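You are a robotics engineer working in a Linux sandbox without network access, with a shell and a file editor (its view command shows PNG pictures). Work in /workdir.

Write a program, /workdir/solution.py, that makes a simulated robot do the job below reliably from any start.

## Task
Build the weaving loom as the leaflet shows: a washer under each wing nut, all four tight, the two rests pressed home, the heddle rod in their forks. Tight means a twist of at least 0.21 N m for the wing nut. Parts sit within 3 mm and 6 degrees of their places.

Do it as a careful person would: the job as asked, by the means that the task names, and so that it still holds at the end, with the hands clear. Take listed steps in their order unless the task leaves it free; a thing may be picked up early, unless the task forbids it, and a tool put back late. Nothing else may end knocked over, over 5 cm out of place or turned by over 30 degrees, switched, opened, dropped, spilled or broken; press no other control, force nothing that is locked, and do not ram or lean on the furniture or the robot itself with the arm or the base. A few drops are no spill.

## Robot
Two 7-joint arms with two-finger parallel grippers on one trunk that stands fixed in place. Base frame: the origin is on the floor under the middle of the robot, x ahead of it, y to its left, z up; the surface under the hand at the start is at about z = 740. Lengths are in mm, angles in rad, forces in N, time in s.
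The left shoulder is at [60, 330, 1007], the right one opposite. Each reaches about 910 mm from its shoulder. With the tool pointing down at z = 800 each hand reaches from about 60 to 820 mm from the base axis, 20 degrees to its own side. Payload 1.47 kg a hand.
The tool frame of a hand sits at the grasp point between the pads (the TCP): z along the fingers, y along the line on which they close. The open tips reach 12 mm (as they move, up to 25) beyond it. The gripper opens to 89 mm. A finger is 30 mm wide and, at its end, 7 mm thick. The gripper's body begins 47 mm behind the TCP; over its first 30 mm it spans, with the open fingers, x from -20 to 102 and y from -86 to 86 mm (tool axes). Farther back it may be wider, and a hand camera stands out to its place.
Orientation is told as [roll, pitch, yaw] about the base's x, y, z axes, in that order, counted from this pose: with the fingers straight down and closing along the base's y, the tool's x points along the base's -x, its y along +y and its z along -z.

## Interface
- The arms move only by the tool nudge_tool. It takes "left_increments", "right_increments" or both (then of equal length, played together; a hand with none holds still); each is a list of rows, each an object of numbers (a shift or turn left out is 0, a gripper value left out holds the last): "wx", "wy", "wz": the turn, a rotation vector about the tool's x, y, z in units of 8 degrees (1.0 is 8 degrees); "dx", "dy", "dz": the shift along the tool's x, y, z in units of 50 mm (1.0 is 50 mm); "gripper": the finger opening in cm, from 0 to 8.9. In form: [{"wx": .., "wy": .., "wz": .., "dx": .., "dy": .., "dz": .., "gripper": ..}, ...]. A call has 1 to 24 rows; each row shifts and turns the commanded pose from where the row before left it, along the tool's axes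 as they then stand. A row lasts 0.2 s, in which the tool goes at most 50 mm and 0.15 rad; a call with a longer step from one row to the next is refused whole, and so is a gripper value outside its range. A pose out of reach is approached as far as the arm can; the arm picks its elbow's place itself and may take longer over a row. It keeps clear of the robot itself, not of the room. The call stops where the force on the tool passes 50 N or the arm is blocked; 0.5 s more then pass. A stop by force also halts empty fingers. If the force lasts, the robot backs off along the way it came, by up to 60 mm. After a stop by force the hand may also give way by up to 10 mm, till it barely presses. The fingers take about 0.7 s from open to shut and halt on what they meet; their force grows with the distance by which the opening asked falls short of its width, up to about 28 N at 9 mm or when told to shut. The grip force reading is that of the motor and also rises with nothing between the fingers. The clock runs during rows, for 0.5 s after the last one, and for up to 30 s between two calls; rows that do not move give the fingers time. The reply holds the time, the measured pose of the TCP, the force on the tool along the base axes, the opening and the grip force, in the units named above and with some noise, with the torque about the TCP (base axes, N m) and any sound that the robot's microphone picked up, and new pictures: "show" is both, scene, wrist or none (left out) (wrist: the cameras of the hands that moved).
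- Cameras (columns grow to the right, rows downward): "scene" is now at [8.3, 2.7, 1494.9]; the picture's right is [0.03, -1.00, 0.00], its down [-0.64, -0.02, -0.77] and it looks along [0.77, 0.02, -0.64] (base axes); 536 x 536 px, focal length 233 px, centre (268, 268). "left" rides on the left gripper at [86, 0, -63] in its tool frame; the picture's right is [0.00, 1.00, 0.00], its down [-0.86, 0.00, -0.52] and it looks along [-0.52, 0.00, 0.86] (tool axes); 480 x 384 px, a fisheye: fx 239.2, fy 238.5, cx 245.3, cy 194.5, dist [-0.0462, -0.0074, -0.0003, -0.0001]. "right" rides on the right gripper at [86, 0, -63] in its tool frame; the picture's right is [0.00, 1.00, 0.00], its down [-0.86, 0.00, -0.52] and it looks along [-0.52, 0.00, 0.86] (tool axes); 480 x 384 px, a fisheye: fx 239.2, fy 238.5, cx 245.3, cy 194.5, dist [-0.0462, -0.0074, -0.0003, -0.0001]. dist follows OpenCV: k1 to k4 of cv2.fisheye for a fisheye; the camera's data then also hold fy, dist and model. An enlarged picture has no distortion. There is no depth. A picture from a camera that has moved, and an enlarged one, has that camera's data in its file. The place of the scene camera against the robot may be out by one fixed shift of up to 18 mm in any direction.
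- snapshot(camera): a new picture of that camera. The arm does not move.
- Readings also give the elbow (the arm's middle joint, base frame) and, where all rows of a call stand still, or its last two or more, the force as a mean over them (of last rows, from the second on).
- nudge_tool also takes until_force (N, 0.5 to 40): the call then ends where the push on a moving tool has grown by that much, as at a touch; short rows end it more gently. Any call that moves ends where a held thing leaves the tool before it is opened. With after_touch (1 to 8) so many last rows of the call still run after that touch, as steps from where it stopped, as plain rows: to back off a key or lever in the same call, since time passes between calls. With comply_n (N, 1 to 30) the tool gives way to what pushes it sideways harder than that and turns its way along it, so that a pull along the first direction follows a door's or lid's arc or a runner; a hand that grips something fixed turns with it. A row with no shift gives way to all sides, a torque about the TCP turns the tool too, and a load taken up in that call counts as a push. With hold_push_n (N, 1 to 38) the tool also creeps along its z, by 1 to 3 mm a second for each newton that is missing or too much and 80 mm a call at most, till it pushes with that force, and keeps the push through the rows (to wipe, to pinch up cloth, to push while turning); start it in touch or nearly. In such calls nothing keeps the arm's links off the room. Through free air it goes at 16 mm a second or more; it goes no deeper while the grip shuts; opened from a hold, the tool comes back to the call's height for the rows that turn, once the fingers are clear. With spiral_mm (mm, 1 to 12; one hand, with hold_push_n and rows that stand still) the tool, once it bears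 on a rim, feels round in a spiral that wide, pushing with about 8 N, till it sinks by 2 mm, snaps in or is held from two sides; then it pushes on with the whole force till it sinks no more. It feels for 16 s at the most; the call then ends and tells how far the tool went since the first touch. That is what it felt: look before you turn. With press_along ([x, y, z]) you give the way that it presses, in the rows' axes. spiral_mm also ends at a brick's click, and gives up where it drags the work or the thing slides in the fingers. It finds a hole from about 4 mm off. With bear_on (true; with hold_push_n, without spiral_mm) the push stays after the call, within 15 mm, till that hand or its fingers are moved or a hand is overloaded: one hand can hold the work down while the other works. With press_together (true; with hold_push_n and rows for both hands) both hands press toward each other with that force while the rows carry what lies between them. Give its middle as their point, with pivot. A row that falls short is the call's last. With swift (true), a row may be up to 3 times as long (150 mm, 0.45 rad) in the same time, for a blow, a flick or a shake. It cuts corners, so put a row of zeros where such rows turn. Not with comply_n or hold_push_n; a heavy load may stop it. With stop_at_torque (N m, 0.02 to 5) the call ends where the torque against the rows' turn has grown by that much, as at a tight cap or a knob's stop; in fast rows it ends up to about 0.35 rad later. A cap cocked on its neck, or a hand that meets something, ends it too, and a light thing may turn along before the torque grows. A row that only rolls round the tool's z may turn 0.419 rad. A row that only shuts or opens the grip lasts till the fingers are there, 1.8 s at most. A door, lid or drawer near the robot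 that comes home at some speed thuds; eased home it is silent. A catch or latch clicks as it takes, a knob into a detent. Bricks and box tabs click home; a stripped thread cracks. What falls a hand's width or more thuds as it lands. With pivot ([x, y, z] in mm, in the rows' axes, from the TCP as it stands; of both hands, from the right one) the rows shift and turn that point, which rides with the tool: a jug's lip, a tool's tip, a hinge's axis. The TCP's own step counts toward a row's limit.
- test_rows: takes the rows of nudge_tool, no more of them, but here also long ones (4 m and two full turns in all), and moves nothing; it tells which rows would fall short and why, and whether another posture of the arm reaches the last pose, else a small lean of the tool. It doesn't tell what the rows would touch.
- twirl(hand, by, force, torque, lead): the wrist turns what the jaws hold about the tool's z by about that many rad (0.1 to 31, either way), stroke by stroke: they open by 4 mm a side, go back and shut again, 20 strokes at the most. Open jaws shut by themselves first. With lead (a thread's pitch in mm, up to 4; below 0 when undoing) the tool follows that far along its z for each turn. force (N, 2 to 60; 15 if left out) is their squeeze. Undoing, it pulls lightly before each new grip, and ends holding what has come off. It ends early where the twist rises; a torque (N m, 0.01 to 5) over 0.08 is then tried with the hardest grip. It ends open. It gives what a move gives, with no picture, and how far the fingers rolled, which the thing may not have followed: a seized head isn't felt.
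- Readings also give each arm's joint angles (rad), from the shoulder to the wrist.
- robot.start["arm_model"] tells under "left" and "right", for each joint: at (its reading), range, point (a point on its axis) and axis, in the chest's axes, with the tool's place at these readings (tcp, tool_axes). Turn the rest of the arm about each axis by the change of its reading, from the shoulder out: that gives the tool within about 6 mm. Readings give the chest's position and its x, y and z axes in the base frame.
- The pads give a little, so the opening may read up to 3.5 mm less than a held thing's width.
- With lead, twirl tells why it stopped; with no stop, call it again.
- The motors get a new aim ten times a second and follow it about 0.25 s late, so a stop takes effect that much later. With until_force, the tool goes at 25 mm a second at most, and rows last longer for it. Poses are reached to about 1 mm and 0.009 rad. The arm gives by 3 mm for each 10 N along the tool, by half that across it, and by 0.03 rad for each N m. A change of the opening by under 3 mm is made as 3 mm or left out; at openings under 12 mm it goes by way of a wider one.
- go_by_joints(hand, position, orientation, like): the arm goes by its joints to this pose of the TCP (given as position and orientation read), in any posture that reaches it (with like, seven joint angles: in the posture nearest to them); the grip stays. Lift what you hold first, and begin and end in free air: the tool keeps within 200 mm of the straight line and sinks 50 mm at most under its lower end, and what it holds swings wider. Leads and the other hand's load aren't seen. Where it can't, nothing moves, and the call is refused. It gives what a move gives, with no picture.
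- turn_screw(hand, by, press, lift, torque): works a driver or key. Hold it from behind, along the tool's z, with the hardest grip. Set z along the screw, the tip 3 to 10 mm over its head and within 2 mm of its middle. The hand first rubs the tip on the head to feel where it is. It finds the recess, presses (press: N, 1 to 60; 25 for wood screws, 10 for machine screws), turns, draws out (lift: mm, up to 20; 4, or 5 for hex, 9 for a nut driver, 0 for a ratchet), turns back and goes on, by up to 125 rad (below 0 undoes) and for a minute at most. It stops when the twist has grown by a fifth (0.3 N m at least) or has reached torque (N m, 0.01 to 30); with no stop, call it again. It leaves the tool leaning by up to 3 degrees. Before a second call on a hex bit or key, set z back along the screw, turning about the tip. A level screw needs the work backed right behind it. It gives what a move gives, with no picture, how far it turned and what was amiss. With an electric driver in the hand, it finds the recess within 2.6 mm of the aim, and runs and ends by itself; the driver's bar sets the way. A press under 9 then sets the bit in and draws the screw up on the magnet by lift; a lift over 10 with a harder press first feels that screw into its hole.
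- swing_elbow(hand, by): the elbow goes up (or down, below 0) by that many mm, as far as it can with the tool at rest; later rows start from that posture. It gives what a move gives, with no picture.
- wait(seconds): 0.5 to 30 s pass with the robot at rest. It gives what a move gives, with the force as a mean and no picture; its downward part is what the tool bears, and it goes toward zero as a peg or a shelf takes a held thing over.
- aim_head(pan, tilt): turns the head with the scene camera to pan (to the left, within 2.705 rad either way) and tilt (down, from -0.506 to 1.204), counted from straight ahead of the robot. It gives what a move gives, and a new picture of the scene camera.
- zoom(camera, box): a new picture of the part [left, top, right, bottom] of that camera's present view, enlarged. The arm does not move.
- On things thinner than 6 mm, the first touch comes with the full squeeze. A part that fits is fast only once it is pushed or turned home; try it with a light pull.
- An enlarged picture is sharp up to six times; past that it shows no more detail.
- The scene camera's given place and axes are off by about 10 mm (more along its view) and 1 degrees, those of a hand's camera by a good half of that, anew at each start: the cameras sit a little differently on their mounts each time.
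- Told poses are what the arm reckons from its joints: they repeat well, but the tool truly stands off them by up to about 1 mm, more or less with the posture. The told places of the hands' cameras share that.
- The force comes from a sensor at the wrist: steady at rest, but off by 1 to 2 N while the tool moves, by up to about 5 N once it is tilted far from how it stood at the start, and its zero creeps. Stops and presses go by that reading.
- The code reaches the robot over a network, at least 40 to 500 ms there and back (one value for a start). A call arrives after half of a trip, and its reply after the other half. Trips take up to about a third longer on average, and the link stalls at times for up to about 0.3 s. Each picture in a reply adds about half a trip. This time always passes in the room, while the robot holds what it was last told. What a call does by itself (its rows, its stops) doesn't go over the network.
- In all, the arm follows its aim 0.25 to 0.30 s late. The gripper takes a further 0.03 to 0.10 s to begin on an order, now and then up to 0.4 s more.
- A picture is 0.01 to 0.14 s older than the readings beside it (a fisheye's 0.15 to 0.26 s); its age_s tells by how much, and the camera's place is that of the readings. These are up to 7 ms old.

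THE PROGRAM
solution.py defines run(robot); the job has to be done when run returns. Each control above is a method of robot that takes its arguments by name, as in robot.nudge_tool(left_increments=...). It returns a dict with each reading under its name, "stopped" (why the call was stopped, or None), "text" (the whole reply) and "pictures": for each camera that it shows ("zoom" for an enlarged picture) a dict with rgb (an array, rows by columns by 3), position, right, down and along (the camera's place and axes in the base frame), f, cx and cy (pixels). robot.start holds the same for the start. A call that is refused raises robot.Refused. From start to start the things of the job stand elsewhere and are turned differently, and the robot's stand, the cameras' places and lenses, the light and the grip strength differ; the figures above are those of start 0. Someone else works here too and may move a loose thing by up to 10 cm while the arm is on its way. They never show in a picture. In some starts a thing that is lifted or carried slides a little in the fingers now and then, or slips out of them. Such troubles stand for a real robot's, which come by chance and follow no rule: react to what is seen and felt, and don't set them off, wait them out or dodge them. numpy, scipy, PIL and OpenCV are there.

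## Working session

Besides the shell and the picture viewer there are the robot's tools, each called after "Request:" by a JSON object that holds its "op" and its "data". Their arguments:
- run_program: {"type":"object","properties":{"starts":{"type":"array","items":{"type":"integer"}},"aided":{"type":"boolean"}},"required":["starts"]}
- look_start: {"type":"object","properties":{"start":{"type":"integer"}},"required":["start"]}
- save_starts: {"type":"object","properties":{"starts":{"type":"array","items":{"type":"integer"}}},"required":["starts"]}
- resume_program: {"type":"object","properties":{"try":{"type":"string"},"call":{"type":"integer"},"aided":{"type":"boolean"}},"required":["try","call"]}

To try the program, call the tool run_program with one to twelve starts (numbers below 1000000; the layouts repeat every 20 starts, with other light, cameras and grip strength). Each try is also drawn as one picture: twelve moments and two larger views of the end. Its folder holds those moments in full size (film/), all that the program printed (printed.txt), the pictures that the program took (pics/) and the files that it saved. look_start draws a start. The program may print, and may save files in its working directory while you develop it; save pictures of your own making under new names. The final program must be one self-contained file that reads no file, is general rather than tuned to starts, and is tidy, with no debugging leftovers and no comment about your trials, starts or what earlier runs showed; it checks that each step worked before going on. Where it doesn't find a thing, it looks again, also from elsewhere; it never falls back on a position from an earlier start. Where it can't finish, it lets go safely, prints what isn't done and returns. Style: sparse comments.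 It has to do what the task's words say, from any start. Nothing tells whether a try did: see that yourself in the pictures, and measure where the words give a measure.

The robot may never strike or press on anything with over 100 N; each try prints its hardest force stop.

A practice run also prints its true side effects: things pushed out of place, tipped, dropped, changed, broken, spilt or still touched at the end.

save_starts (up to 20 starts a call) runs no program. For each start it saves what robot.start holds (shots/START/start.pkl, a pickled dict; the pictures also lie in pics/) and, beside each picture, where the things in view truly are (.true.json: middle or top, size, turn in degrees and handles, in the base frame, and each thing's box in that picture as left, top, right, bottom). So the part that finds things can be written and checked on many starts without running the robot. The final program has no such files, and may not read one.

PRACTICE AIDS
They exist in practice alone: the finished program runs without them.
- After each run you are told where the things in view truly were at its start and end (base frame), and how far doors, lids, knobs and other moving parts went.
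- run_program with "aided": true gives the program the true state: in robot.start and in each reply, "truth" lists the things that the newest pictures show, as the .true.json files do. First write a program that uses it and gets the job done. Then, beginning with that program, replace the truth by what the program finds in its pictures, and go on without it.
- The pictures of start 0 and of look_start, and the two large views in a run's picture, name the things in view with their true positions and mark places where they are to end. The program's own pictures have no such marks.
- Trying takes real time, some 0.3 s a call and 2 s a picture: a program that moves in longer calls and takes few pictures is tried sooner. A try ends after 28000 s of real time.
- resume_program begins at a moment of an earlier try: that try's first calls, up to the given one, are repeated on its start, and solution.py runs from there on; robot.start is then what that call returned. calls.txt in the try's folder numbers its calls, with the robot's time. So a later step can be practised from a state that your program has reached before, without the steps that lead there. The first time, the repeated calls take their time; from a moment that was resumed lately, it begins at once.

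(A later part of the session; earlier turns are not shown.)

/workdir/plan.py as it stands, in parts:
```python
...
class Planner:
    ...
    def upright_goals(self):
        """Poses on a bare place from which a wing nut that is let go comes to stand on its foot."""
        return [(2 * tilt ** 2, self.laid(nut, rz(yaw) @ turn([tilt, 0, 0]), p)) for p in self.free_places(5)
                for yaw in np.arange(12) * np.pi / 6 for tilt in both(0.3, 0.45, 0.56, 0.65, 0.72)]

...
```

```bash
cd /workdir && cat t_show.py devview.py; cat bench.py
```

```text
from devview import *
ims=[]
for a in sys.argv[2:]:
    run,ids=a.split(':'); ids=eval('['+ids+']'); show('runs/'+run,ids,'tmp/w.png',nc=len(ids),size=320)
    im=cv2.imread('tmp/w.png')[...,::-1]; ims+=[im[:,320*k:320*k+320] for k in range(len(ids))]
tile(ims,int(sys.argv[1]),'tmp/v.png')
from devfit import *
from plan import *
import sys
KINDS={k.name:k for k in (rail,beam,rod,washer,nut,rest,holders)}
def getview(d):
    d=dict(d); d['rgb']=cv2.imdecode(d['jpg'],1); return unkeep(d)
def views_of(run):
    L=load(run); return {d['id']:d for d in L if d['tag']=='view'},[d for d in L if d['tag']=='world']
def bench_of(world):
    b=Bench.__new__(Bench); b.things=[Thing(KINDS[k],T,bu) for k,T,bu in world]; b.holders=b.things[0]; return b
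def show(run,ids,name='tmp/v.png',nc=3,size=420,overlay=True):
    V,W=views_of(run); ims=[]
    for i in ids:
        v=getview(V[i]); after=[w for w in W if w['id']>i]; world=after[0]['world'] if after else V[i]['world']
        b=bench_of(world)
        im=v.rgb.copy()
        if overlay:
            for t in b.things:
                if v.inside(v.project(t.points)).any() and apply(inv(v.T),t.points)[:,2].min()>5:
                    for q,o in zip(*edge_points(v.behind([u for u in b.things if u is not t and u.gap(t.middle)[0]<200]),t.kind.shape,t.T,7)[3:6:2]):
                        cv2.circle(im,tuple(int(a) for a in q.round()),1,(255,0,0) if o else (0,255,0),-1)
        im=cv2.resize(im,(size,size*im.shape[0]//im.shape[1]),interpolation=cv2.INTER_AREA); cv2.putText(im,str(i),(4,18),0,0.6,(255,255,0),2); ims.append(im)
    tile(ims,nc,name)
if __name__=='__main__':
    show('runs/'+sys.argv[1],eval(sys.argv[2]),nc=int(sys.argv[3]) if len(sys.argv)>3 else 3,size=int(sys.argv[4]) if len(sys.argv)>4 else 420,overlay=len(sys.argv)<6)
from see import *


def levelled(thing):
    """Its pose, with the axes that are nearly level made so."""
    R = thing.T[:3, :3]
    for k in (0, 1):
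        if abs(R[2, k]) < 0.045:
            R = turn(np.cross(R[:, k], unit(R[:, k] * [1, 1, 0]))) @ R
    return frame(R, thing.middle - R @ thing.kind.middle)


def nearer_way(T, like):
    return min((T, T @ HALF), key=lambda option: angle_of(option[:3, :3].T @ like[:3, :3]))


def bluer_than_table(view, P, table):
    uv = view.project(table)
    warmth = view.hues(uv)[view.inside(uv) & (sample(view.smooth, uv).mean(-1) > 40)].sum(-1)
    return np.clip((np.percentile(warmth, 65) - 0.18 - view.hues(view.project(P)).sum(-1)) / 0.1, -1, 1)


class Bench:
    """The board and the things on the table, as they were last seen."""

    def __init__(self, views):
        P = grid(np.arange(250, 1000, 6.0), np.arange(-650, 800, 6.0), BOARD_Z)
        level = top_view(views, P, lambda view, Q: bluer_than_table(view, Q, P))
        score, place, yaw = best_bar(level, P, 360, 880, np.radians(np.arange(-12, 13, 2)), rim=120)
        if score < 0.2:
            raise Trouble('the board is not in sight')
        self.holders = Thing(holders, frame(rz(yaw), place), built=True)
        self.things = [self.holders]

    @property
    def board(self):
        return self.holders.T

    @property
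    def wall(self):
        """Where the things that stand behind the board begin."""
        return self.board[0, 3] + 183

    def cast(self, views):
        """The board's hues in these views."""
        P = apply(self.board, grid(np.linspace(-160, 160, 30), np.linspace(-420, 420, 70), 0).reshape(-1, 3))
        hues = np.vstack([view.hues(view.project(P))[view.sees(P)] + view.cast for view in views])
        return np.median(hues[hues.sum(1) < np.percentile(hues.sum(1), 75)], 0)

    def all(self, kind, built=None):
        return [t for t in self.things if t.kind is kind and built in (None, t.built)]

    def near(self, point, distance, skip=()):
        return [t for t in self.things if t not in skip and t.gap(point)[0] < distance]

    def ground(self, P, margin=0.0):
        on_board = (np.abs(apply(inv(self.board), P)[..., :2]) < [180 + margin, 440 + margin]).all(-1)
        return np.where(on_board, BOARD_Z, TABLE_Z)

    def height_over_support(self, thing, skip):
        P = thing.points
        height = (P[:, 2] - self.ground(P, -0.8)).min()
        in_hole = np.linalg.norm((P[:, None] - apply(self.board, HOLDER_HOLES))[..., :2], axis=2).min(1) < 5.5
        for other in self.near(thing.middle, thing.kind.radius, [thing, *skip]):
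            Q = P[~in_hole] if other is self.holders else P
            if other.gap(Q).min() < 3:
                height = min([height] + [h for h in np.arange(-6, 3.1, 0.5) if other.gap(Q - h * UP).min() < -0.7][:1])
        return height

    def fit(self, views, thing, spread, reach, skip=(), axes=None, **how):
        """The thing's pose after a fit to the edges in these views, and the share of its edges that were met."""
        others = self.near(thing.middle, thing.kind.radius + 50, [thing, *skip])
        views = [v.behind(others) for v in views if v.inside(v.project(thing.points[::20])).any()]
        centred = frame(axes, thing.middle)

        def moved(x):
            return centred @ nudged(np.eye(4), x) @ inv(centred) @ thing.T

        x, met = fit(lambda x: [(v, thing.kind.shape, moved(x)) for v in views], spread, reach, **how)
        return moved(x), met

    def held_pose(self, views, thing, pinched):
        """The pose of a thing between the fingers, where it may have slid or turned, and how sure that is."""
        axes, long = views[0].tool[:3, :3], thing.kind.radius > 60
        spread = [0.7, 0.7, 0.5, 1, 1, 1] if pinched else [2, 1, 2] + ([2, 4, 2] if long else [10, 12, 10])
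        far, step = (9, 4) if long else (2.5, 2 if pinched else 4)
        starts = [(0, 0, 2, 0.6), (0, 0, 2, 0), (0, 0, 2 * far, 0.6), (0, 0, 2 * far, 0)]
        starts += [(x * far, z * far / 2, far, 0) for x, z in ((1, 0), (-1, 0), (0, 1), (0, -1))]
        best = thing.T, 0.0
        for x, z, reach, tinted in starts:
            trial = Thing(thing.kind, shifted(thing.T, axes @ [x, 0, z]))
            wide = np.array(spread) * (3 if reach > far else 1)
            trial.T = self.fit(views, trial, wide, reach, [thing], axes, step=step, rounds=8, tinted=tinted)[0]
            T, met = self.fit(views, trial, spread, 1.2, [thing], axes, tinted=0)
            best = (T, met) if met > best[1] + 0.05 else best
            if best[1] > 0.8:
                return best
        if thing.kind in (nut, rest) and not pinched:
            trial = self.best_pose(views, thing.kind, thing.middle, [thing], held=True)[0]
            T, met = self.fit(views, trial, spread, 1.2, [thing], axes, tinted=0)
            best = (nearer_way(T, thing.T), met) if met > best[1] + 0.05 else best
        return best

    def set_down(self, thing, view, limit, skip=()):
        """Slides the thing along the line of sight until it bears on what is under it."""
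        sight = unit(thing.middle - view.T[:3, 3])
        height = self.height_over_support(thing, skip)
        if abs(height) < limit and sight[2] < -0.4:
            thing.T = frame(p=-sight * height / sight[2]) @ thing.T
            return 0.0
        return height

    def best_pose(self, views, kind, middle, skip=(), slack=8.0, guesses=(), held=False):
        """The small part of that kind near the point, in whichever way it lies, and how sure that is."""
        known = self.near(middle, 90, skip)

        def score(thing, spread, reach, **how):
            thing.T, met = self.fit(views, thing, spread, reach, skip, **how)
            return met * np.mean([agreement(view, thing, known) for view in views])

        found = []
        for view in views:
            for T in match(view, kind, middle, known, slack):
                thing = Thing(kind, T)
                if not held:
                    self.set_down(thing, view, kind.radius, skip)
                found.append(thing)
        found += [Thing(kind, T) for T in guesses]
        found.sort(key=lambda thing: -score(thing, [3, 3, 3, 20, 20, 20], 0.09 * kind.radius, step=6, rounds=5))
        ranked = []
        turned_over = [Thing(kind, t.T @ frame(turn(np.pi * X), REST_H * UP)) for t in found[:2] if kind is rest and t.T[2, 2] < -0.9]
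        for thing in found[:3] + turned_over:
            sure = score(thing, [4, 4, 4, 10, 10, 10], 1.2)
            if not held:
                thing.T = levelled(thing)
                off = self.set_down(thing, views[0], 5 if len(views) == 1 else 2, skip)
                sure *= 0.7 if off else 1
            ranked.append((thing, sure))
        return max(ranked, key=lambda f: f[1])

    def search(self, views, kind, count, corner, extent):
        """Looks in that stretch of the table for so many more things of the kind, and adds those that it finds."""
        cell = 3.0 if kind.radius > 60 else 1.5
        height = {rail: 17, beam: 14, rod: 11}.get(kind, 7)
        P = grid(*(np.arange(c, c + e, cell) for c, e in zip(corner, extent)), BOARD_Z + height)
        finder = self.find_bars if kind.radius > 60 else self.find_washers if kind is washer else self.find_small
        found = []
        for thing in finder(views, kind, P) if count else ():
            self.things.append(thing)
            found.append(thing)
            if len(found) == count:
                break
        return found

    def colour_map(self, views, kind, P):
        return top_view(views, P, lambda view, P: evidence(view, kind, P, self.things))

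    def find_bars(self, views, kind, P):
        level = self.colour_map(views, kind, P)
        length = 170 if kind is rod else kind.size[0]
        for _ in range(5):
            score, place, yaw = best_bar(level, P, length, kind.size[1], np.radians(np.arange(0, 180, 4)))
            if score < 0.35:
                return
            thing = Thing(kind, frame(rz(yaw), [*place[:2], self.ground(place) - kind.shape.V[:, 2].min()]))
            thing.T, _ = self.fit(views, thing, [8, 8, 1, 0.5, 0.5, 5], 8, step=8)
            thing.T, met = self.fit(views, thing, [4, 4, 3, 3, 3, 2], 3, step=8)
            if met > 0.4:
                self.set_down(thing, self.views_of(views, thing.middle)[0], 6)
                yield thing
            level[thing.gap(P * [1, 1, 0] + thing.middle * UP).reshape(level.shape) < 6] = 0

    def views_of(self, views, point):
        """The best view of the point, and one from elsewhere if that is nearly as good."""
        def worth(view):
            rim = np.abs(2 * view.project(point) / view.size - 1).max() + 70 * view.scale(point) / view.size[0]
            return view.sees(point[None])[0] * view.scale(point) * min(1, 2 - rim) ** 4 * unit(view.T[:3, 3] - point)[2]

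        best, *others = sorted(views, key=worth, reverse=True)
        return [best] + [v for v in others if worth(v) > 0.3 * worth(best) and np.linalg.norm(v.T[:3, 3] - best.T[:3, 3]) > 40][:1]

    def find_small(self, views, kind, P):
        level = self.colour_map(views, kind, P).clip(0)
        disc = cv2.getStructuringElement(cv2.MORPH_ELLIPSE, (int(1.05 * kind.radius) | 1,) * 2).astype(np.float32)
        doubtful = []
        for _ in range(kind.count + 4):
            share = cv2.filter2D(level, -1, disc / disc.sum())
            if share.max() < 0.1:
                break
            place = P[np.unravel_index(share.argmax(), share.shape)]
            best = self.views_of(views, place)
            view = best[0]
            thing, sure = self.best_pose(best, kind, place, slack=0.4 * kind.radius)
            if sure < 0.35:
                raised = view.on_plane(view.project(place), place[2] + 0.8 * kind.radius)
                thing, sure = max((thing, sure), self.best_pose(best, kind, raised, slack=0.4 * kind.radius), key=lambda f: f[1])
            if sure > 0.35:
                level[covered(view, [(kind.shape, thing.T)], view.project(P), int(4 * view.scale(place)))] = 0
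                yield thing
            else:
                level[np.linalg.norm(P - place, axis=-1) < 0.8 * kind.radius] = 0
                doubtful.append((sure, thing))
        for sure, thing in sorted(doubtful, key=lambda f: -f[0]):
            if sure > 0.1:
                yield thing

    def find_washers(self, views, kind, P):
        peaks = []
        for view in views:
            corners = view.on_plane(box((0, view.size[0]), (0, view.size[1]), (0,))[:, :2], P[0, 0, 2])
            low, high = np.maximum(corners.min(0), P[0, 0]), np.minimum(corners.max(0), P[-1, -1])
            if (high - low)[:2].min() > 30:
                Q = grid(np.arange(low[0], high[0], 0.8), np.arange(low[1], high[1], 0.8), P[0, 0, 2])
                score = ring_map(view, Q)
                tops = (score == cv2.dilate(score, np.ones((15, 15), np.uint8))) & (score > 0.6)
                peaks += [(s, p, view) for s, p in zip(score[tops], Q[tops])]
        for _, place, view in sorted(peaks, key=lambda f: -f[0])[:30]:
            thing = Thing(kind, frame(self.board[:3, :3], place))
            self.set_down(thing, view, 20)
            if all(np.linalg.norm((t.middle - thing.middle)[:2]) > 9 for t in self.all(washer)):
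                thing.T, met = self.fit([view], thing, [3, 3, 0.3, 0, 0, 0], 2, step=2)
                if met > 0.6:
                    yield thing
```

```bash
cd /workdir && grep -n 'inspect.*washer' runs/028_start243/dev.log | sed -E 's/ +/ /g' | cut -c1-150; python3 t_show.py 4 028_start243:86,109,132,155,178,201; ./lf 028_start247 335 365 170; grep 'regard.*w 17.9' runs/028_start247/dev.log | sed -E 's/ +/ /g' | cut -c1-150
```

```text
69: 220.4 #182 inspect v68 l <washer [568.4 -75. 757.1] yaw 0.5 tilt 0.0> d [ 0.3 -0.3 1.1 0. 0. -0. ] met 0.83
80: 253.5 #208 inspect v74 l <washer [628.3 -75.1 757.2] yaw 0.5 tilt 0.0> d [-0.4 -0.9 1.2 -0. 0. -0. ] met 0.83
91: 290.1 #234 inspect v80 l <washer [688. -75.1 756.8] yaw 0.5 tilt 0.0> d [-1.3 -1.7 0.8 -0. 0. 0. ] met 0.79
104: 338.7 #265 inspect v86 r <washer [749.8 -72.8 756. ] yaw 0.5 tilt 0.0> d [0. 0. 0. 0. 0. 0.] met 0.51
128: 412.6 #313 inspect v109 r <washer [752.4 -71.9 756. ] yaw 0.5 tilt 0.0> d [0. 0. 0. 0. 0. 0.] met 0.08
152: 479.0 #360 inspect v132 r <washer [748.9 -73.8 756. ] yaw 0.5 tilt 0.0> d [0. 0. 0. 0. 0. 0.] met 0.51
176: 549.2 #407 inspect v155 r <washer [750. -73. 756.] yaw 0.5 tilt 0.0> d [0. 0. 0. 0. 0. 0.] met 0.50
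200: 618.9 #454 inspect v178 r <washer [752.3 -72.3 756. ] yaw 0.5 tilt 0.0> d [0. 0. 0. 0. 0. 0.] met 0.09
224: 684.1 #501 inspect v201 r <washer [748.6 -73.9 759.5] yaw 0.5 tilt 0.0> d [-0.6 -0.3 3.5 -0. 0. -0. ] met 0.80
553:2149.2 #1331 inspect v377 l <washer [337.8 145.4 739.9] yaw 0.5 tilt 0.0> d [-1. -0.6 -0.1 0. 0. 0. ] met 1.00
578:2203.1 #1372 inspect v401 l <washer [337.9 145.7 739.7] yaw 0.5 tilt 0.0> d [-0.3 -0.9 -0.3 0. 0. -0. ] met 0.99
603:2262.1 #1413 inspect v425 l <washer [337.9 145.6 739.9] yaw 0.5 tilt 0.0> d [-0.8 -0.6 -0.1 0. -0. 0. ] met 1.00
628:2319.3 #1454 inspect v449 l <washer [338. 145.6 740. ] yaw 0.5 tilt 0.0> d [-0.8 -0.4 -0. 0. 0. 0. ] met 1.00
653:2370.5 #1495 inspect v473 l <washer [337.9 145.6 739.7] yaw 0.5 tilt 0.0> d [-0.2 -0.8 -0.3 0. -0. 0. ] met 1.00
338 lower -0.33 miss [0.17 -0.16] F [0.4 0. -0.6] w 30.0
341 lower -0.73 miss [-0.53 -0.46] F [0.8 0.1 0.1] w 30.0
344 gauge v112 beam 1 met 0.91 [-0.8 -0.1 -0.4]
344 STEP put_washer 0 r1307
344 (<[518. -75. 757.] left c0.7 w18+14 p0/r-0->p-0 [676. 318. 792.]> True) 1.1s
348 inspect v114 l <washer [518.7 -75.3 757.8] yaw -0.0 tilt 0.0> d [0.3 -0.7 1.8 -0. 0.1 0.] met 0.86
348 clasp <[519. -75. 759.] left c0.2 w18+14 p0/r0->p0 [676. 318. 792.]>
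356 lower -1.02 miss [-0.32 0.08] F [0.8 -0.5 0.2] w 31.9
357 grip 9.1 17.9
359 regard v115 l w 17.9 [0.1 0. 22.9] yaw 0.0 tilt 179.6 d [0. 0. 0. 0. 0. 0.] met 0.48
359 PRINT the washer is not to be seen in the hand [17.9, 88.9]
359 put_back left

 359.8 #284 regard v115 l w 17.9 [ 0.1 0. 22.9] yaw 0.0 tilt 179.6 d [0. 0. 0. 0. 0. 0.] met 0.48
 435.1 #338 regard v139 l w 17.9 [-0. 0. 22.7] yaw -0.0 tilt 180.0 d [0. 0. 0. 0. 0. 0.] met 0.52
 514.0 #392 regard v163 l w 17.9 [ 1.1 -0. 21.6] yaw -0.1 tilt 179.6 d [ 1. 0. 0.5 -0.3 -0.4 -0. ] met 0.88
 522.3 #400 regard v166 l w 17.9 [ 1.1 -0. 21.6] yaw -0.8 tilt 179.5 d [-0. 0. -0. -0. -0.1 1.2] met 1.00
 553.4 #419 regard v169 l w 17.9 [-0.1 0. 22.6] yaw 0.5 tilt 179.8 d [0. 0. 0. 0. 0. 0.] met 0.51
 626.1 #470 regard v193 l w 17.9 [ 0.8 -0. 22.1] yaw 0.5 tilt 179.8 d [ 1.1 0. 0.3 -0.4 -0.5 -0.7] met 0.98
 635.6 #478 regard v196 l w 17.9 [ 0.7 -0. 22.3] yaw 1.5 tilt 179.8 d [-0.1 0. -0.1 -0. 0.1 -1.7] met 0.96
 665.9 #498 regard v199 l w 17.9 [-0.1 0. 23.1] yaw 0.1 tilt 179.9 d [0. 0. 0. 0. 0. 0.] met 0.51
 739.1 #549 regard v223 l w 17.9 [-0.6 0. 22.1] yaw -0.2 tilt 179.6 d [0. 0. 0. 0. 0. 0.] met 0.50
 814.3 #602 regard v247 l w 17.9 [ 0.2 -0. 22.8] yaw -0.4 tilt 179.9 d [0. 0. 0. 0. 0. 0.] met 0.51
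 878.6 #653 regard v271 l w 17.9 [-0.6 0. 22.2] yaw -0.2 tilt 179.6 d [0. 0. 0. 0. 0. 0.] met 0.52
 950.9 #707 regard v295 l w 17.9 [ 1.5 -0. 21.9] yaw -0.7 tilt 179.7 d [ 0.8 0. 0.2 0.2 -0.4 1.1] met 0.99
 958.7 #715 regard v298 l w 17.9 [ 1.5 -0. 21.8] yaw -1.4 tilt 179.8 d [ 0. -0. 0.1 0. 0.1 1.3] met 1.00
 998.1 #741 regard v301 r w 17.9 [ 1.9 0. 21.6] yaw -1.2 tilt 179.5 d [ 1.9 -0. 1. -0. -0.5 1.8] met 0.99
1006.5 #749 regard v304 r w 17.9 [ 1.8 0. 21.7] yaw -1.0 tilt 179.5 d [-0.1 0. -0.1 -0. 0. -0.4] met 0.95
```

View /workdir/tmp/v.png

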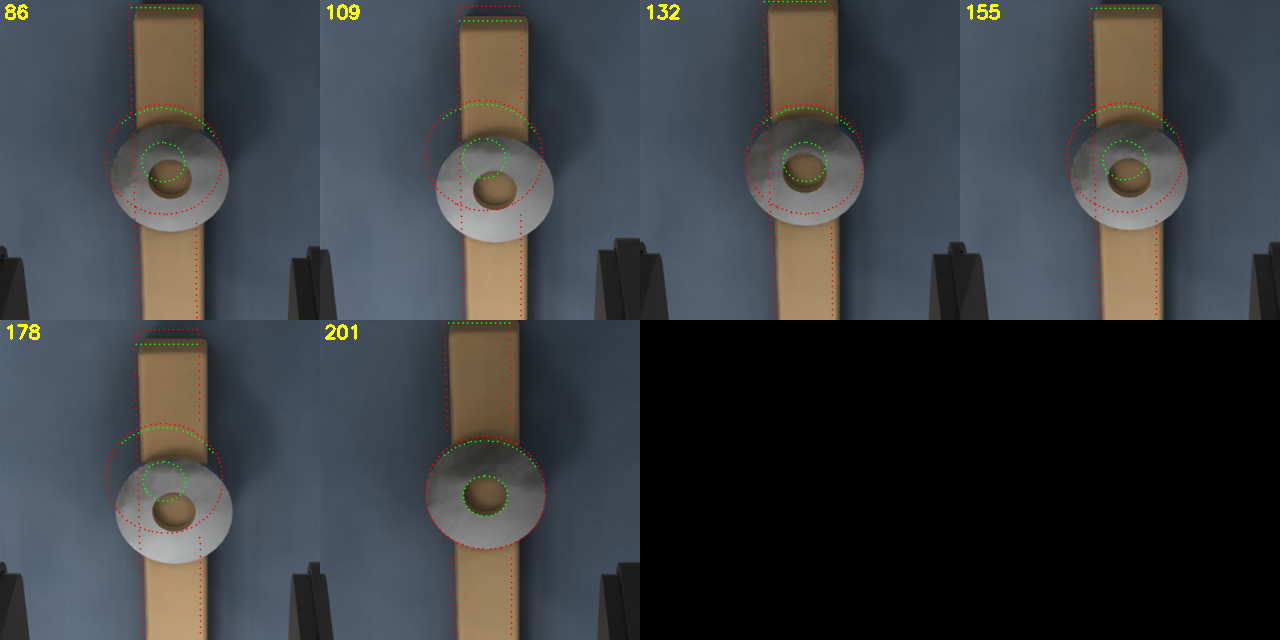

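```bash
cd /workdir && ./lf 028_start251 1330 1412 170; grep 'regard' runs/028_start251/dev.log | awk '$1>1380 && $1<2300' | sed -E 's/ +/ /g' | cut -c1-150;  python3 t_show.py 4 028_start247:115,139,163,169 028_start251:$(grep 'regard' runs/028_start251/dev.log | awk '$1>1380 && $1<1720' | sed -E 's/.* v([0-9]+) .*/\1/' | head -4 | tr '\n' ',')
```

```text
1335  stopped in row 24 (right hand): the torque grew by the amount asked; 
1335 P=4 T=0.11 [708.7 -71.4 821.3] w 2.8 F [0.9 0.9 1.1] M -0.09 J7 1.117
1349 wring r [708. -70. 822.] [1.2, 0.2, 22.6, -0.03] +0.20 [1.4, -0.5, 26.0, 0.2] +0.38 [2.8, -0.3, 24.7, 0.41] end [-0.2 -0.5 -0.2] [0. -0.3 -0.3]
1352 STEP start_nut 2 r8089
1352 (None True) 2.7s
1352 make_room ..
1352 study <rest [633.2 -257.8 758.6] yaw 71.7 tilt 92.4>
1378 v213 met 0.80 <rest [633.9 -257.7 757.1] yaw 71.3 tilt 90.2>
1378 study <rest [557.6 -302.8 762.1] yaw 71.3 tilt 0.0>
1386 v215 met 0.47 <rest [558.3 -302.3 761.8] yaw 71.0 tilt 0.0>
1386 put_aside <rest [633.9 -257.7 757.1] yaw 71.3 tilt 90.2>
1386 (<[622. -254. 757.] right c0.9 w40+14 p0/r0->p-0 [414. 33. 748.]> True) 0.1s
1394 inspect v217 r <rest [634.1 -257.8 757.] yaw 71.3 tilt 90.0> d [-0. 0.1 -0.2 0.3 0. 0.] met 0.60
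1394 clasp <[622. -254. 757.] right c0.4 w40+14 p0/r-0->p0 [414. 33. 748.]>
1404 lower 0.02 miss [0.42 -0.42] F [0.7 0.9 -0.1] w 53.5
1405 grip 31 39.9
1407 regard v218 r w 39.9 [22.6 0. 17.9] yaw -90.0 tilt 90.2 d [0. 0. 0. -0. -0. 0.] met 0.48
1407 PRINT the rest is not to be seen in the hand [40.2, 39.9]
1411 put_back right

1407.6 #811 regard v218 r w 39.9 [22.6 0. 17.9] yaw -90.0 tilt 90.2 d [ 0. 0. 0. -0. -0. 0.] met 0.48
1560.5 #887 regard v250 r w 39.9 [23.8 -0. 17.8] yaw -90.0 tilt 90.1 d [0. 0. 0. 0. 0. 0.] met 0.49
1707.1 #962 regard v282 r w 39.9 [23.8 -0. 17.6] yaw -90.4 tilt 90.0 d [ 0. 0. 0. 0. -0. 0.] met 0.50
1849.2 #1039 regard v314 r w 39.9 [23.6 -0. 17.8] yaw -90.1 tilt 90.2 d [ 0. 0. 0. -0. 0. 0.] met 0.51
1994.4 #1114 regard v346 r w 39.9 [24.1 0. 17.2] yaw -90.3 tilt 90.3 d [0. 0. 0. 0. 0. 0.] met 0.47
2129.3 #1192 regard v378 r w 39.9 [24.4 0. 18.3] yaw -89.8 tilt 90.0 d [0. 0. 0. 0. 0. 0.] met 0.52
2273.0 #1270 regard v410 r w 39.9 [22.7 0. 25.8] yaw -89.9 tilt 92.9 d [ 0. 7.6 0.5 4.6 0.2 -1.7] met 0.55
2280.1 #1274 regard v411 r w 39.9 [22.5 -0.1 26.3] yaw -89.8 tilt 92.9 d [ 0.1 0.5 0.1 -0. 0.1 -0.2] met 0.59
```

View /workdir/tmp/v.png

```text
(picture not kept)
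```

```bash
cd /workdir && cat see.py; grep -n 'def fit' -A62 geom.py
```

```text
from parts import *
from functools import lru_cache
from numpy.lib.stride_tricks import sliding_window_view

CELLS = 20


def grid(xs, ys, z):
    x, y = np.meshgrid(xs, ys, indexing='ij')
    return np.stack([x, y, np.full(x.shape, z)], -1)


def silhouette(shape, uv, size):
    """The area that the shape covers, from the pixels of its corners."""
    mask, first = np.zeros(size[::-1], np.uint8), 0
    uv = np.int32(np.clip(uv, -4000, 4000) * 16)
    for part in shape.parts:
        cv2.fillConvexPoly(mask, cv2.convexHull(uv[first:first + len(part)]), 1, shift=4)
        first += len(part)
    return mask


def covered(view, items, uv, grow=1):
    """Which of these pixels show one of the (shape, pose) items."""
    mask = np.zeros(view.size[::-1], np.uint8)
    for shape, T in items:
        corners = apply(T, shape.V)
        if apply(inv(view.T), corners)[:, 2].min() > 5:
            mask |= silhouette(shape, view.project(corners), view.size)
    return sample(cv2.dilate(mask, np.ones((2 * grow + 1,) * 2, np.uint8)), uv) > 0


def evidence(view, kind, P, known):
    """For each point: 1 where the view shows the kind's colour, -1 where it shows another, 0 where it cannot tell."""
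    uv = view.project(P)
    level = 2 * kind.colour(view.hues(uv)) - 1
    alike = covered(view, [(t.kind.shape, t.T) for t in known if t.kind.colour is kind.colour], uv, 2)
    behind = covered(view, [(t.kind.shape, t.T) for t in known] + view.hidden_by[:1], uv)
    return np.float32(np.where(behind, np.maximum(level, 0), level) * (view.inside(uv) & ~alike))


def top_view(views, P, level):
    """A map over the points, each taken from the view that has it nearest and most in the middle."""
    out, best = np.full(P.shape[:2], -1, np.float32), np.zeros(P.shape[:2])
    for view in views:
        uv = view.project(P)
        worth = view.inside(uv) * (1.3 - np.abs(2 * uv / view.size - 1).max(-1)) / ((P - view.T[:3, 3]) ** 2).sum(-1) ** 2
        use = worth > best
        use[use] = ~covered(view, view.hidden_by[:1], uv[use]) if use.any() else False
        if use.any():
            out[use], best[use] = level(view, P[use]), worth[use]
    return out


def best_bar(level, P, length, width, yaws, rim=8.0):
    """Score, place and yaw of the rectangle that stands out most on the map."""
    cell = P[1, 0, 0] - P[0, 0, 0]
    n = int(np.hypot(length, width) / 2 + rim) // int(cell) + 1
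    spread = grid(*[np.arange(-n, n + 1) * cell] * 2, 0)
    found = []
    for yaw in yaws:
        outside = (np.abs(spread @ rz(yaw))[..., :2] - [length / 2, width / 2]).max(-1)
        inner, outer = outside < 0, (outside > 3) & (outside < 3 + rim)
        score = cv2.filter2D(level, -1, np.float32(inner / inner.sum() - 0.4 * outer / outer.sum()), borderType=cv2.BORDER_REPLICATE)
        found.append((score.max() / 1.4, P[np.unravel_index(score.argmax(), score.shape)], yaw))
    return max(found, key=lambda f: f[0])


@lru_cache(None)
def templates(kind):
    """The kind's silhouettes in all its turns, as a camera 200 mm away sees them."""
    i = np.arange(220) + 0.5
    tilt, around = np.arccos(1 - 2 * i / len(i)), np.pi * (1 + 5 ** 0.5) * i
    turns = np.concatenate([Rot.from_euler('ZYZ', np.stack([around, tilt, np.full(len(i), roll)], 1)).as_matrix()
                            for roll in np.arange(14) * np.pi / 14])
    masks = []
    for R in turns:
        corners = (kind.shape.V - kind.middle) @ R.T
        uv = corners[:, :2] * 200 / (200 + corners[:, 2:]) * CELLS / kind.radius + CELLS
        fine = silhouette(kind.shape, 2 * uv + 0.5, (4 * CELLS + 2,) * 2)
        masks.append(fine.reshape(2 * CELLS + 1, 2, -1, 2).sum((1, 3), dtype=np.uint8).ravel())
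    return turns, np.array(masks)


def same_turn(A, B, within):
    return min(angle_of(A.T @ B), angle_of(A.T @ B @ rz(np.pi))) < within


def match(view, kind, middle, known, slack=8.0, keep=10):
    """The poses near that point whose silhouettes best cover the kind's colour."""
    along = unit(middle - view.T[:3, 3])
    right = unit(np.cross(view.T[:3, 1], along))
    axes = np.stack([right, np.cross(along, right), along], 1)
    cell = kind.radius / CELLS
    n = int(slack / cell) + 1
    spread = grid(*[np.arange(-CELLS - n, CELLS + n + 1) * cell] * 2, 0).transpose(1, 0, 2)
    patch = evidence(view, kind, middle + spread @ axes.T, known)
    windows = sliding_window_view(patch, (2 * CELLS + 1,) * 2).reshape((2 * n + 1) ** 2, -1).T
    turns, masks = templates(kind)
    scores = np.vstack([np.float32(chunk) @ windows for chunk in np.array_split(masks, 8)])
    poses = []
    for k in np.argsort(-scores.max(1))[:400]:
        R = axes @ turns[k]
        if not any(same_turn(R, T[:3, :3], 0.4) for T in poses):
            row, column = divmod(scores[k].argmax(), 2 * n + 1)
            poses.append(frame(R, middle + axes @ [column - n, row - n, 0] * cell - R @ kind.middle))
            if len(poses) == keep:
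                break
    return poses


def agreement(view, thing, known):
    """How well the thing's silhouette and the patch of its colour overlap, from 0 to 1."""
    kind, eye = thing.kind, view.T[:3, 3]
    across = unit(np.cross(view.T[:3, 1], thing.middle - eye))
    axes = np.stack([across, unit(np.cross(thing.middle - eye, across)), np.zeros(3)])
    P = thing.middle + grid(*[np.linspace(-1.15, 1.15, 70) * kind.radius] * 2, 0) @ axes
    level = evidence(view, kind, P, known)
    inside = covered(view, [(kind.shape, thing.T)], view.project(P), 0)
    near = cv2.dilate(np.uint8(inside), np.ones((13, 13), np.uint8)) > 0
    hit, empty, left = level[inside].clip(0).sum(), -level[inside].clip(None, 0).sum(), level[near & ~inside].clip(0).sum()
    return hit / (hit + empty + 0.5 * left + 0.1 * inside.sum() + 1e-6)


def ring_map(view, P):
    """How much a washer's two rims stand out around each point of the map."""
    cell = P[1, 0, 0] - P[0, 0, 0]
    uv = view.project(P)
    shade = np.log(sample(view.smooth, uv) + 15)
    r = np.linalg.norm(grid(*[np.arange(-int(13 / cell), int(13 / cell) + 1) * cell] * 2, 0), axis=-1)

    def step(a, b):
        return cv2.filter2D(shade, -1, np.float32(a / a.sum() - b / b.sum()))

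    outer, inner = step((r > 7) & (r < 8.6), (r > 9.6) & (r < 11.2)), step((r > 3.9) & (r < 5.5), r < 2.8)
    body = np.float32((r > 4.2) & (r < 8.2))
    mean = cv2.filter2D(shade, -1, body / body.sum())
    mottle = np.sqrt(np.maximum(cv2.filter2D(shade ** 2, -1, body / body.sum()) - mean ** 2, 0).sum(-1))
    return np.minimum(np.linalg.norm(outer, axis=-1), np.linalg.norm(inner, axis=-1)) / (mottle + 0.05) * view.inside(uv, 20)
292:def fit(place, spread, reach, step=4.0, rounds=6, tinted=1.0):
293-    """Fits x, which starts at 0 with that spread, so that the shapes of place(x) meet the pictures' edges.
294-
295-    place(x) lists (view, shape, pose); tinted is the share of the rounds that heed the shapes' colours.
296-    Returns x and the share of the edges that were met.
297-    """
298-    spread = np.maximum(np.asarray(spread, float), 1e-4)
299-    x = np.zeros(len(spread))
300-    met = 0.0
301-    for done in np.minimum(np.arange(rounds) / max(rounds - 2, 1), 1):
302-        found, total = [], 0.0
303-        for k, (view, shape, T) in enumerate(place(x)):
304-            P, uv, normal, outline = edge_points(view, shape, T, step)[2:]
305-            if len(P) < 4:
306-                continue
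307-            wide = np.clip(reach * view.scale(apply(T, P.mean(0))), 2, 70) ** (1 - done) * 2 ** done
308-            offset, weight = find_edges(view, uv, normal, outline, wide, shape.tint if done < 1.01 * tinted else None)
309-            share = np.where(outline, 1.0, 0.5)
310-            found.append((k, P, uv + offset[:, None] * normal, normal, weight * share, np.full(len(P), wide / 4)))
311-            total += share.sum()
312-        if not found:
313-            return x, 0.0
314-        weight, width = (np.concatenate([f[i] for f in found]) for i in (4, 5))
315-
316-        def misses(x):
317-            items = place(x)
318-            return np.concatenate([((items[k][0].project(apply(items[k][2], P)) - at) * normal).sum(1)
319-                                   for k, P, at, normal, _, _ in found])
320-
321-        r, x0 = misses(x), x.copy()
322-        J = np.stack([(misses(x + 1e-2 * e) - r) / 1e-2 for e in np.eye(len(x))], 1)
323-        for _ in range(6):
324-            now = r + J @ (x - x0)
325-            w = weight / (1 + (now / width) ** 2) / (3 * width) ** 2
326-            x = x - np.linalg.solve(J.T @ (w[:, None] * J) + np.diag(spread ** -2), J.T @ (w * now) + x / spread ** 2)
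327-        met = (np.minimum(3 * weight, 1) * np.where(weight > 0, 1, 0) * (np.abs(r + J @ (x - x0)) < 1.3)).sum() / len(weight)
328-    return x, met
329-
330-
331-def refine(views, shape, T, spread, reach, **how):
332-    x, met = fit(lambda x: [(v, shape, nudged(T, x)) for v in views], spread, reach, **how)
333-    return nudged(T, x), met
```

```bash
cd /workdir && ./lf 028_start243 1440 2150 165 | grep -v 'gauge.*met\|stopped in row\|P=4\| lower \| grip ' | sed 's/wing nut/nut/g' | head -120
```

```text
1440 inspect v280 l <nut [413.1 11.2 740.] yaw 4.8 tilt 0.0> d [-0.5 -0.3 0.5 -0. 0. 6.1] met 0.72
1440 STEP start_nut 2 r8668
1440 (<[413. 11. 749.] left c0.7 w2+14 p-0/r0->p0 [539. 358. 798.]> True) 0.0s
1447 inspect v281 l <nut [412.8 11.6 740.] yaw 4.9 tilt 0.0> d [-0.2 0.4 0. -0. -0. 0.2] met 0.61
1447 clasp <[413. 12. 749.] left c0.2 w2+14 p0/r0->p-0 [539. 358. 798.]>
1459 regard v282 l w 2.9 [0. 0. 35.3] yaw -0.1 tilt 179.3 d [-0.1 -0. -1.2 -0.3 0.8 0.3] met 0.85
1468 refit v283 [-2. -1. 0.] 0.6 met 0.77
1468 regard v285 l w 2.9 [0.4 0.1 34.8] yaw 0.3 tilt 179.1 d [0.4 -0.1 0.4 -0.6 -0.8 -0.6] met 0.84
1596 wring l [537. 358. 823.] [-1.2, -0.1, 16.5, 0.01] +0.20 [1.7, -0.1, 21.3, 0.23] +0.32 [0.7, 0.3, 23.7, 0.4] end [0.4 -0.1 0.5] [0.3 0. -0.2]
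1599 STEP start_nut 3 r10102
1599 (None True) 3.6s
1599 make_room ..
1599 push <nut [733.1 -261.2 758.] yaw 62.4 tilt 116.3> right [708.2 -253.7 775.1] [0.71, -0.71, 0.0] 60
1638 study <nut [775. -303.1 758.] yaw 62.4 tilt 116.3>
1643 v286 met 0.47 <nut [762.7 -275.2 748.2] yaw 124.9 tilt 95.5>
1643 (None True) 0.9s
1643 make_room ..
1643 study <rest [747.5 -199.3 757.] yaw 172.8 tilt 90.0>
1654 v288 met 0.56 <rest [745.2 -197.7 757.] yaw 173.2 tilt 89.4>
1654 study <rest [698.4 -174.6 757.9] yaw 69.2 tilt 91.3>
1663 v290 met 0.67 <rest [697.7 -173.2 757.2] yaw 69.2 tilt 90.3>
1663 put_aside <rest [745.2 -197.7 757.] yaw 173.2 tilt 89.4>
1663 (<[744. -211. 757.] right c4.0 w50+14 p0/r1->p0 [413. 32. 748.]> True) 3.3s
1677 inspect v292 r <rest [744.8 -198.6 757.1] yaw 173.1 tilt 90.1> d [0.3 -0.1 0.9 -1.2 0.3 -0.] met 0.58
1677 clasp <[743. -212. 757.] right c3.2 w50+14 p0/r-0->p0 [413. 32. 748.]>
1688 regard v293 r w 49.9 [1.5 -13.2 16.4] yaw -179.7 tilt 89.9 d [-1.8 -1.3 -0.2 -0.3 0.7 0.3] met 0.70
1688 put <[743. -212. 802.] right c3.2 w50+14 p0/r-0->p0 [413. 32. 748.]>
1695 regard v294 r w 49.9 [1.3 -13.2 16.7] yaw -179.7 tilt 90.0 d [0.1 0.2 0. 0.2 -0. 1.3] met 0.61
1704 inspect v295 r <rest [413.9 32.3 748.5] yaw -179.6 tilt 90.7> d [0.5 0.2 0.2 -1. -0.6 -0.8] met 0.61
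1704 (None True) 1.7s
1704 make_room ..
1704 push <nut [762.7 -275.2 748.2] yaw 124.9 tilt 95.5> right [755.4 -261.4 775.1] [-0.0, -1.0, 0.0] 20
1721 study <nut [762.7 -295.3 748.2] yaw 124.9 tilt 95.5>
1727 v296 met 0.44 <nut [759.5 -292.2 747.2] yaw 104.0 tilt 98.6>
1727 (<[751. -295. 746.] right c4.5 w32+9 p0/r-2->p67 [377. -85. 744.]> True) 4.5s
1740 inspect v298 r <nut [761.6 -292.2 747.2] yaw 104.0 tilt 98.4> d [-0.5 0.5 -2. 0.5 0.6 -4.1] met 0.69
1740 clasp <[753. -294. 746.] right c3.1 w32+9 p-0/r-5->p66 [377. -85. 744.]>
1751 study <nut [761.6 -292.2 747.2] yaw 104.0 tilt 98.4>
1759 v299 met 0.40 <nut [758.6 -292.1 747.2] yaw 105.8 tilt 94.9>
1759 (<[750. -295. 746.] right c5.1 w32+9 p33/r9->p-23 [454. -86. 744.]> True) 5.7s
1771 inspect v301 r <nut [760. -291.9 747.3] yaw 104.4 tilt 98.3> d [-0.2 0. -1.4 -5.6 2.1 1.9] met 0.70
1771 clasp <[752. -294. 746.] right c4.5 w32+9 p41/r6->p-18 [454. -86. 744.]>
1782 study <nut [760. -291.9 747.3] yaw 104.4 tilt 98.3>
1789 v302 met 0.36 <nut [759.2 -292.3 749.4] yaw 103.9 tilt 98.5>
1789 (<[751. -295. 748.] right c4.6 w32+9 p-17/r-3->p56 [410. 116. 743.]> True) 5.2s
1804 inspect v304 r <nut [762.2 -291.4 747.2] yaw 103.9 tilt 98.6> d [0.7 2.6 -2.7 -0. 0.7 -4.5] met 0.67
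1804 (<[754. -294. 746.] right c5.3 w32+9 p-34/r-2->p23 [449. -84. 745.]> True) 0.9s
1810 inspect v305 r <nut [764.4 -290.1 747.2] yaw 103.8 tilt 98.8> d [0.7 0.2 -2.5 -0.2 0.2 0.5] met 0.69
1810 clasp <[756. -292. 746.] right c3.8 w32+9 p-34/r-2->p23 [449. -84. 745.]>
1817 study <nut [764.4 -290.1 747.2] yaw 103.8 tilt 98.8>
1824 v306 met 0.50 <nut [759.2 -292.4 747.5] yaw 104.0 tilt 98.5>
1824 (<[751. -295. 746.] right c5.7 w32+9 p0/r-3->p67 [377. -85. 744.]> True) 1.5s
1834 inspect v308 r <nut [761.6 -292.3 747.1] yaw 104.1 tilt 98.4> d [-0.4 0.8 -2.3 0.4 0.7 -7.] met 0.68
1834 clasp <[753. -295. 746.] right c4.1 w32+9 p0/r-5->p66 [377. -85. 744.]>
1842 study <nut [761.6 -292.3 747.1] yaw 104.1 tilt 98.4>
1850 v309 met 0.43 <nut [758.6 -291.8 747.2] yaw 105.3 tilt 95.6>
1850 (<[750. -294. 746.] right c6.1 w32+9 p58/r7->p-18 [456. -82. 742.]> True) 1.9s
1861 inspect v311 r <nut [760.7 -291. 747.1] yaw 105.1 tilt 97.2> d [0.2 0.2 -2.2 -2.6 2.2 -14.9] met 0.71
1861 clasp <[752. -293. 746.] right c3.2 w32+9 p60/r5->p-20 [456. -82. 742.]>
1871 study <nut [760.7 -291. 747.1] yaw 105.1 tilt 97.2>
1878 v312 met 0.47 <nut [759.4 -292.1 747.7] yaw 104.0 tilt 98.6>
1878 (<[751. -295. 746.] right c6.9 w32+9 p-0/r-4->p67 [377. -85. 744.]> True) 1.1s
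1889 inspect v314 r <nut [761.7 -292.3 747.1] yaw 104.1 tilt 98.4> d [-0.6 1.1 -2. 0.7 1.1 -8.] met 0.68
1889 clasp <[753. -295. 746.] right c5.6 w32+9 p-0/r-5->p66 [377. -85. 744.]>
1897 PRINT a nut could not be taken [41.9, 40.6]
1901 survey
1921 locate v315 [-2.3 -1.2 -1. 0.2]
1921 refit v315 [-0.9 1.1 0.] 0.5 met 0.74
1942 refit v333 [0.4 -1.3 0.] 0.0 met 0.79
1942 audit [] built 11 [[1.4, -2.4], [-0.5, -2.4]]
1942 STEP square r11301
1942 loosen_nuts
1955 refit v337 [0.4 0.1 0.] 0.0 met 0.81
1974 wring l [720. 353. 822.] [0.5, 0.6, 22.4, -0.04] +-0.30 [1.7, 0.5, 24.4, -0.17] +-0.70 [-2.0, 0.2, 26.8, -0.04] end [-0.9 -0.2 0.] [0. -0.4 -0.5]
1986 refit v339 [0.4 -0.3 0.] -0.1 met 0.71
2007 wring l [712. 117. 823.] [-0.7, 1.1, 24.4, -0.05] +-0.30 [0.8, -0.3, 25.2, -0.2] +-0.70 [0.1, 0.1, 25.0, -0.03] end [-2.1 0.4 -0.2] [0.9 0.2 -0.8]
2020 refit v341 [0.4 -0.3 0.] 0.1 met 0.82
2036 wring l [537. 356. 822.] [-2.4, -0.8, 14.3, -0.09] +-0.30 [-2.1, -0.4, 23.7, -0.1] +-0.70 [-0.9, -1.0, 24.1, -0.05] end [0. -0.7 -0.9] [0. 0.4 -0.4]
2051 refit v343 [0.1 0.1 0.] -0.0 met 0.11
2051 PRINT the frame is not where it was [89.0, 89.0]
2051 survey
2067 locate v347 [-32.6 -16.2 -14. 0.1]
2067 refit v347 [-1.1 0. 0.] 0.2 met 0.82
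2090 refit v365 [0.2 -0.1 0.] -0.1 met 0.76
2090 audit ['<washer [471.5 129.8 785.1] yaw 0.0 tilt 0.0>'] built 10 [[1.5, -3.1], [1.3, -3.1]]
2090 STEP square r12381
2090 slide_rail
2109 inspect v369 l <rail [504.3 244.2 749.] yaw 74.1 tilt 0.1> d [1. -0.1 -0.2 -0. -0.1 0.1] met 0.96
2109 clasp <[504. 244. 773.] left c0.4 w32+14 p0/r-0->p0 [504. 243. 749.]>
2115 regard v371 l w 32.0 [0.6 -0. 28.3] yaw -180.0 tilt 179.9 d [-1. -0. -0.1 -0.1 0.1 -0.1] met 0.99
2124 STEP check r12614
2138 refit v373 [-0.1 -0.1 0.] 0.1 met 0.78
2138 audit [] built 10 [[1.4, 0.6], [1.1, 0.6]]
2138 STEP put_washer 3 r12658
2138 (None True) 5.1s
2138 edge_out <washer [338.7 146. 740.] yaw 0.5 tilt 0.0>
2149 inspect v377 l <washer [337.8 145.4 739.9] yaw 0.5 tilt 0.0> d [-1. -0.6 -0.1 0. 0. 0.] met 1.00
2149 PRINT a washer lies flat and cannot be brought to an edge [89.0, 89.0]
```

```bash
cd /workdir && ./lg 028_start243 1740 1900 150 | grep 'lower\|grip\|clasp\|!' | sed 's/wing nut/nut/g'; ./lg 028_start243 2018 2052 330; awk '$2>2020 && $2<2052' runs/028_start243/calls.txt | tr '\n' ';'; python3 t_show.py 4 028_start243:298,301,305,314,341,342,343,346
```

```text
1740.9 #1064 clasp <[753. -294. 746.] right c3.1 w32+9 p-0/r-5->p66 [377. -85. 744.]>
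1749.3 #1070 lower 9.67 miss [0.52 -0.92] F [1.4 -0.5 0.3] w 40.3
1771.9 #1081 clasp <[752. -294. 746.] right c4.5 w32+9 p41/r6->p-18 [454. -86. 744.]>
1780.9 #1087 lower 3.29 miss [0.4 -0.83] F [0.8 -1.2 1.2] w 40.3
1810.2 #1103 clasp <[756. -292. 746.] right c3.8 w32+9 p-34/r-2->p23 [449. -84. 745.]>
1814.9 #1105 lower 3.69 miss [0.27 -1.5] F [0.7 -1.1 0.6] w 40.3
1834.2 #1116 clasp <[753. -295. 746.] right c4.1 w32+9 p0/r-5->p66 [377. -85. 744.]>
1840.3 #1120 lower 10.55 miss [1.39 0.13] F [0.6 0.8 2.1] w 40.3
1861.1 #1132 clasp <[752. -293. 746.] right c3.2 w32+9 p60/r5->p-20 [456. -82. 742.]>
1869.3 #1137 lower 3.20 miss [-0.1 -0.24] F [0.7 -0.2 1.] w 40.3
1889.2 #1149 clasp <[753. -295. 746.] right c5.6 w32+9 p-0/r-5->p66 [377. -85. 744.]>
1895.2 #1153 lower 10.26 miss [0.63 0.55] F [0.9 0. 1.3] w 40.6
2020.1 #1242 refit v341 [0.4 -0.3 0.] 0.1 met 0.82
2020.1 #1242 gauge v341 wing nut 2 met 0.79 [0. 0. -0.1]
2028.1 #1246 lower -0.14 miss [0.13 0.08] F [-1.5 0.7 0.] w 41.9
2029.3 #1247 grip 0 2.9
2036.7 #1252 wring l [537. 356. 822.] [-2.4, -0.8, 14.3, -0.09] +-0.30 [-2.1, -0.4, 23.7, -0.1] +-0.70 [-0.9, -1.0, 24.1, -0.05] end [0. -0.7 -0.9] [0. 0.4 -0.4]
2051.8 #1265 refit v343 [0.1 0.1 0.] -0.0 met 0.11
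2051.8 #1265 PRINT the frame is not where it was [89.0, 89.0]
2051.8 #1265 survey
1241 2020.1 s nudge_tool;1242 2020.2 s zoom;1243 2023.9 s nudge_tool;1244 2025.0 s nudge_tool;1245 2026.0 s nudge_tool;1246 2028.1 s nudge_tool;1247 2029.3 s nudge_tool;1248 2030.6 s nudge_tool;1249 2031.8 s nudge_tool;1250 2033.3 s nudge_tool;1251 2035.1 s nudge_tool;1252 2036.7 s nudge_tool;1253 2037.9 s nudge_tool;1254 2039.8 s nudge_tool;1255 2040.6 s nudge_tool;1256 2042.2 s go_by_joints;1257 2043.4 s nudge_tool;1258 2044.6 s nudge_tool;1259 2044.7 s zoom;1260 2047.0 s nudge_tool;1261 2047.2 s zoom;1262 2049.3 s nudge_tool;1263 2049.4 s zoom;1264 2051.8 s nudge_tool;1265 2051.9 s zoom;
```

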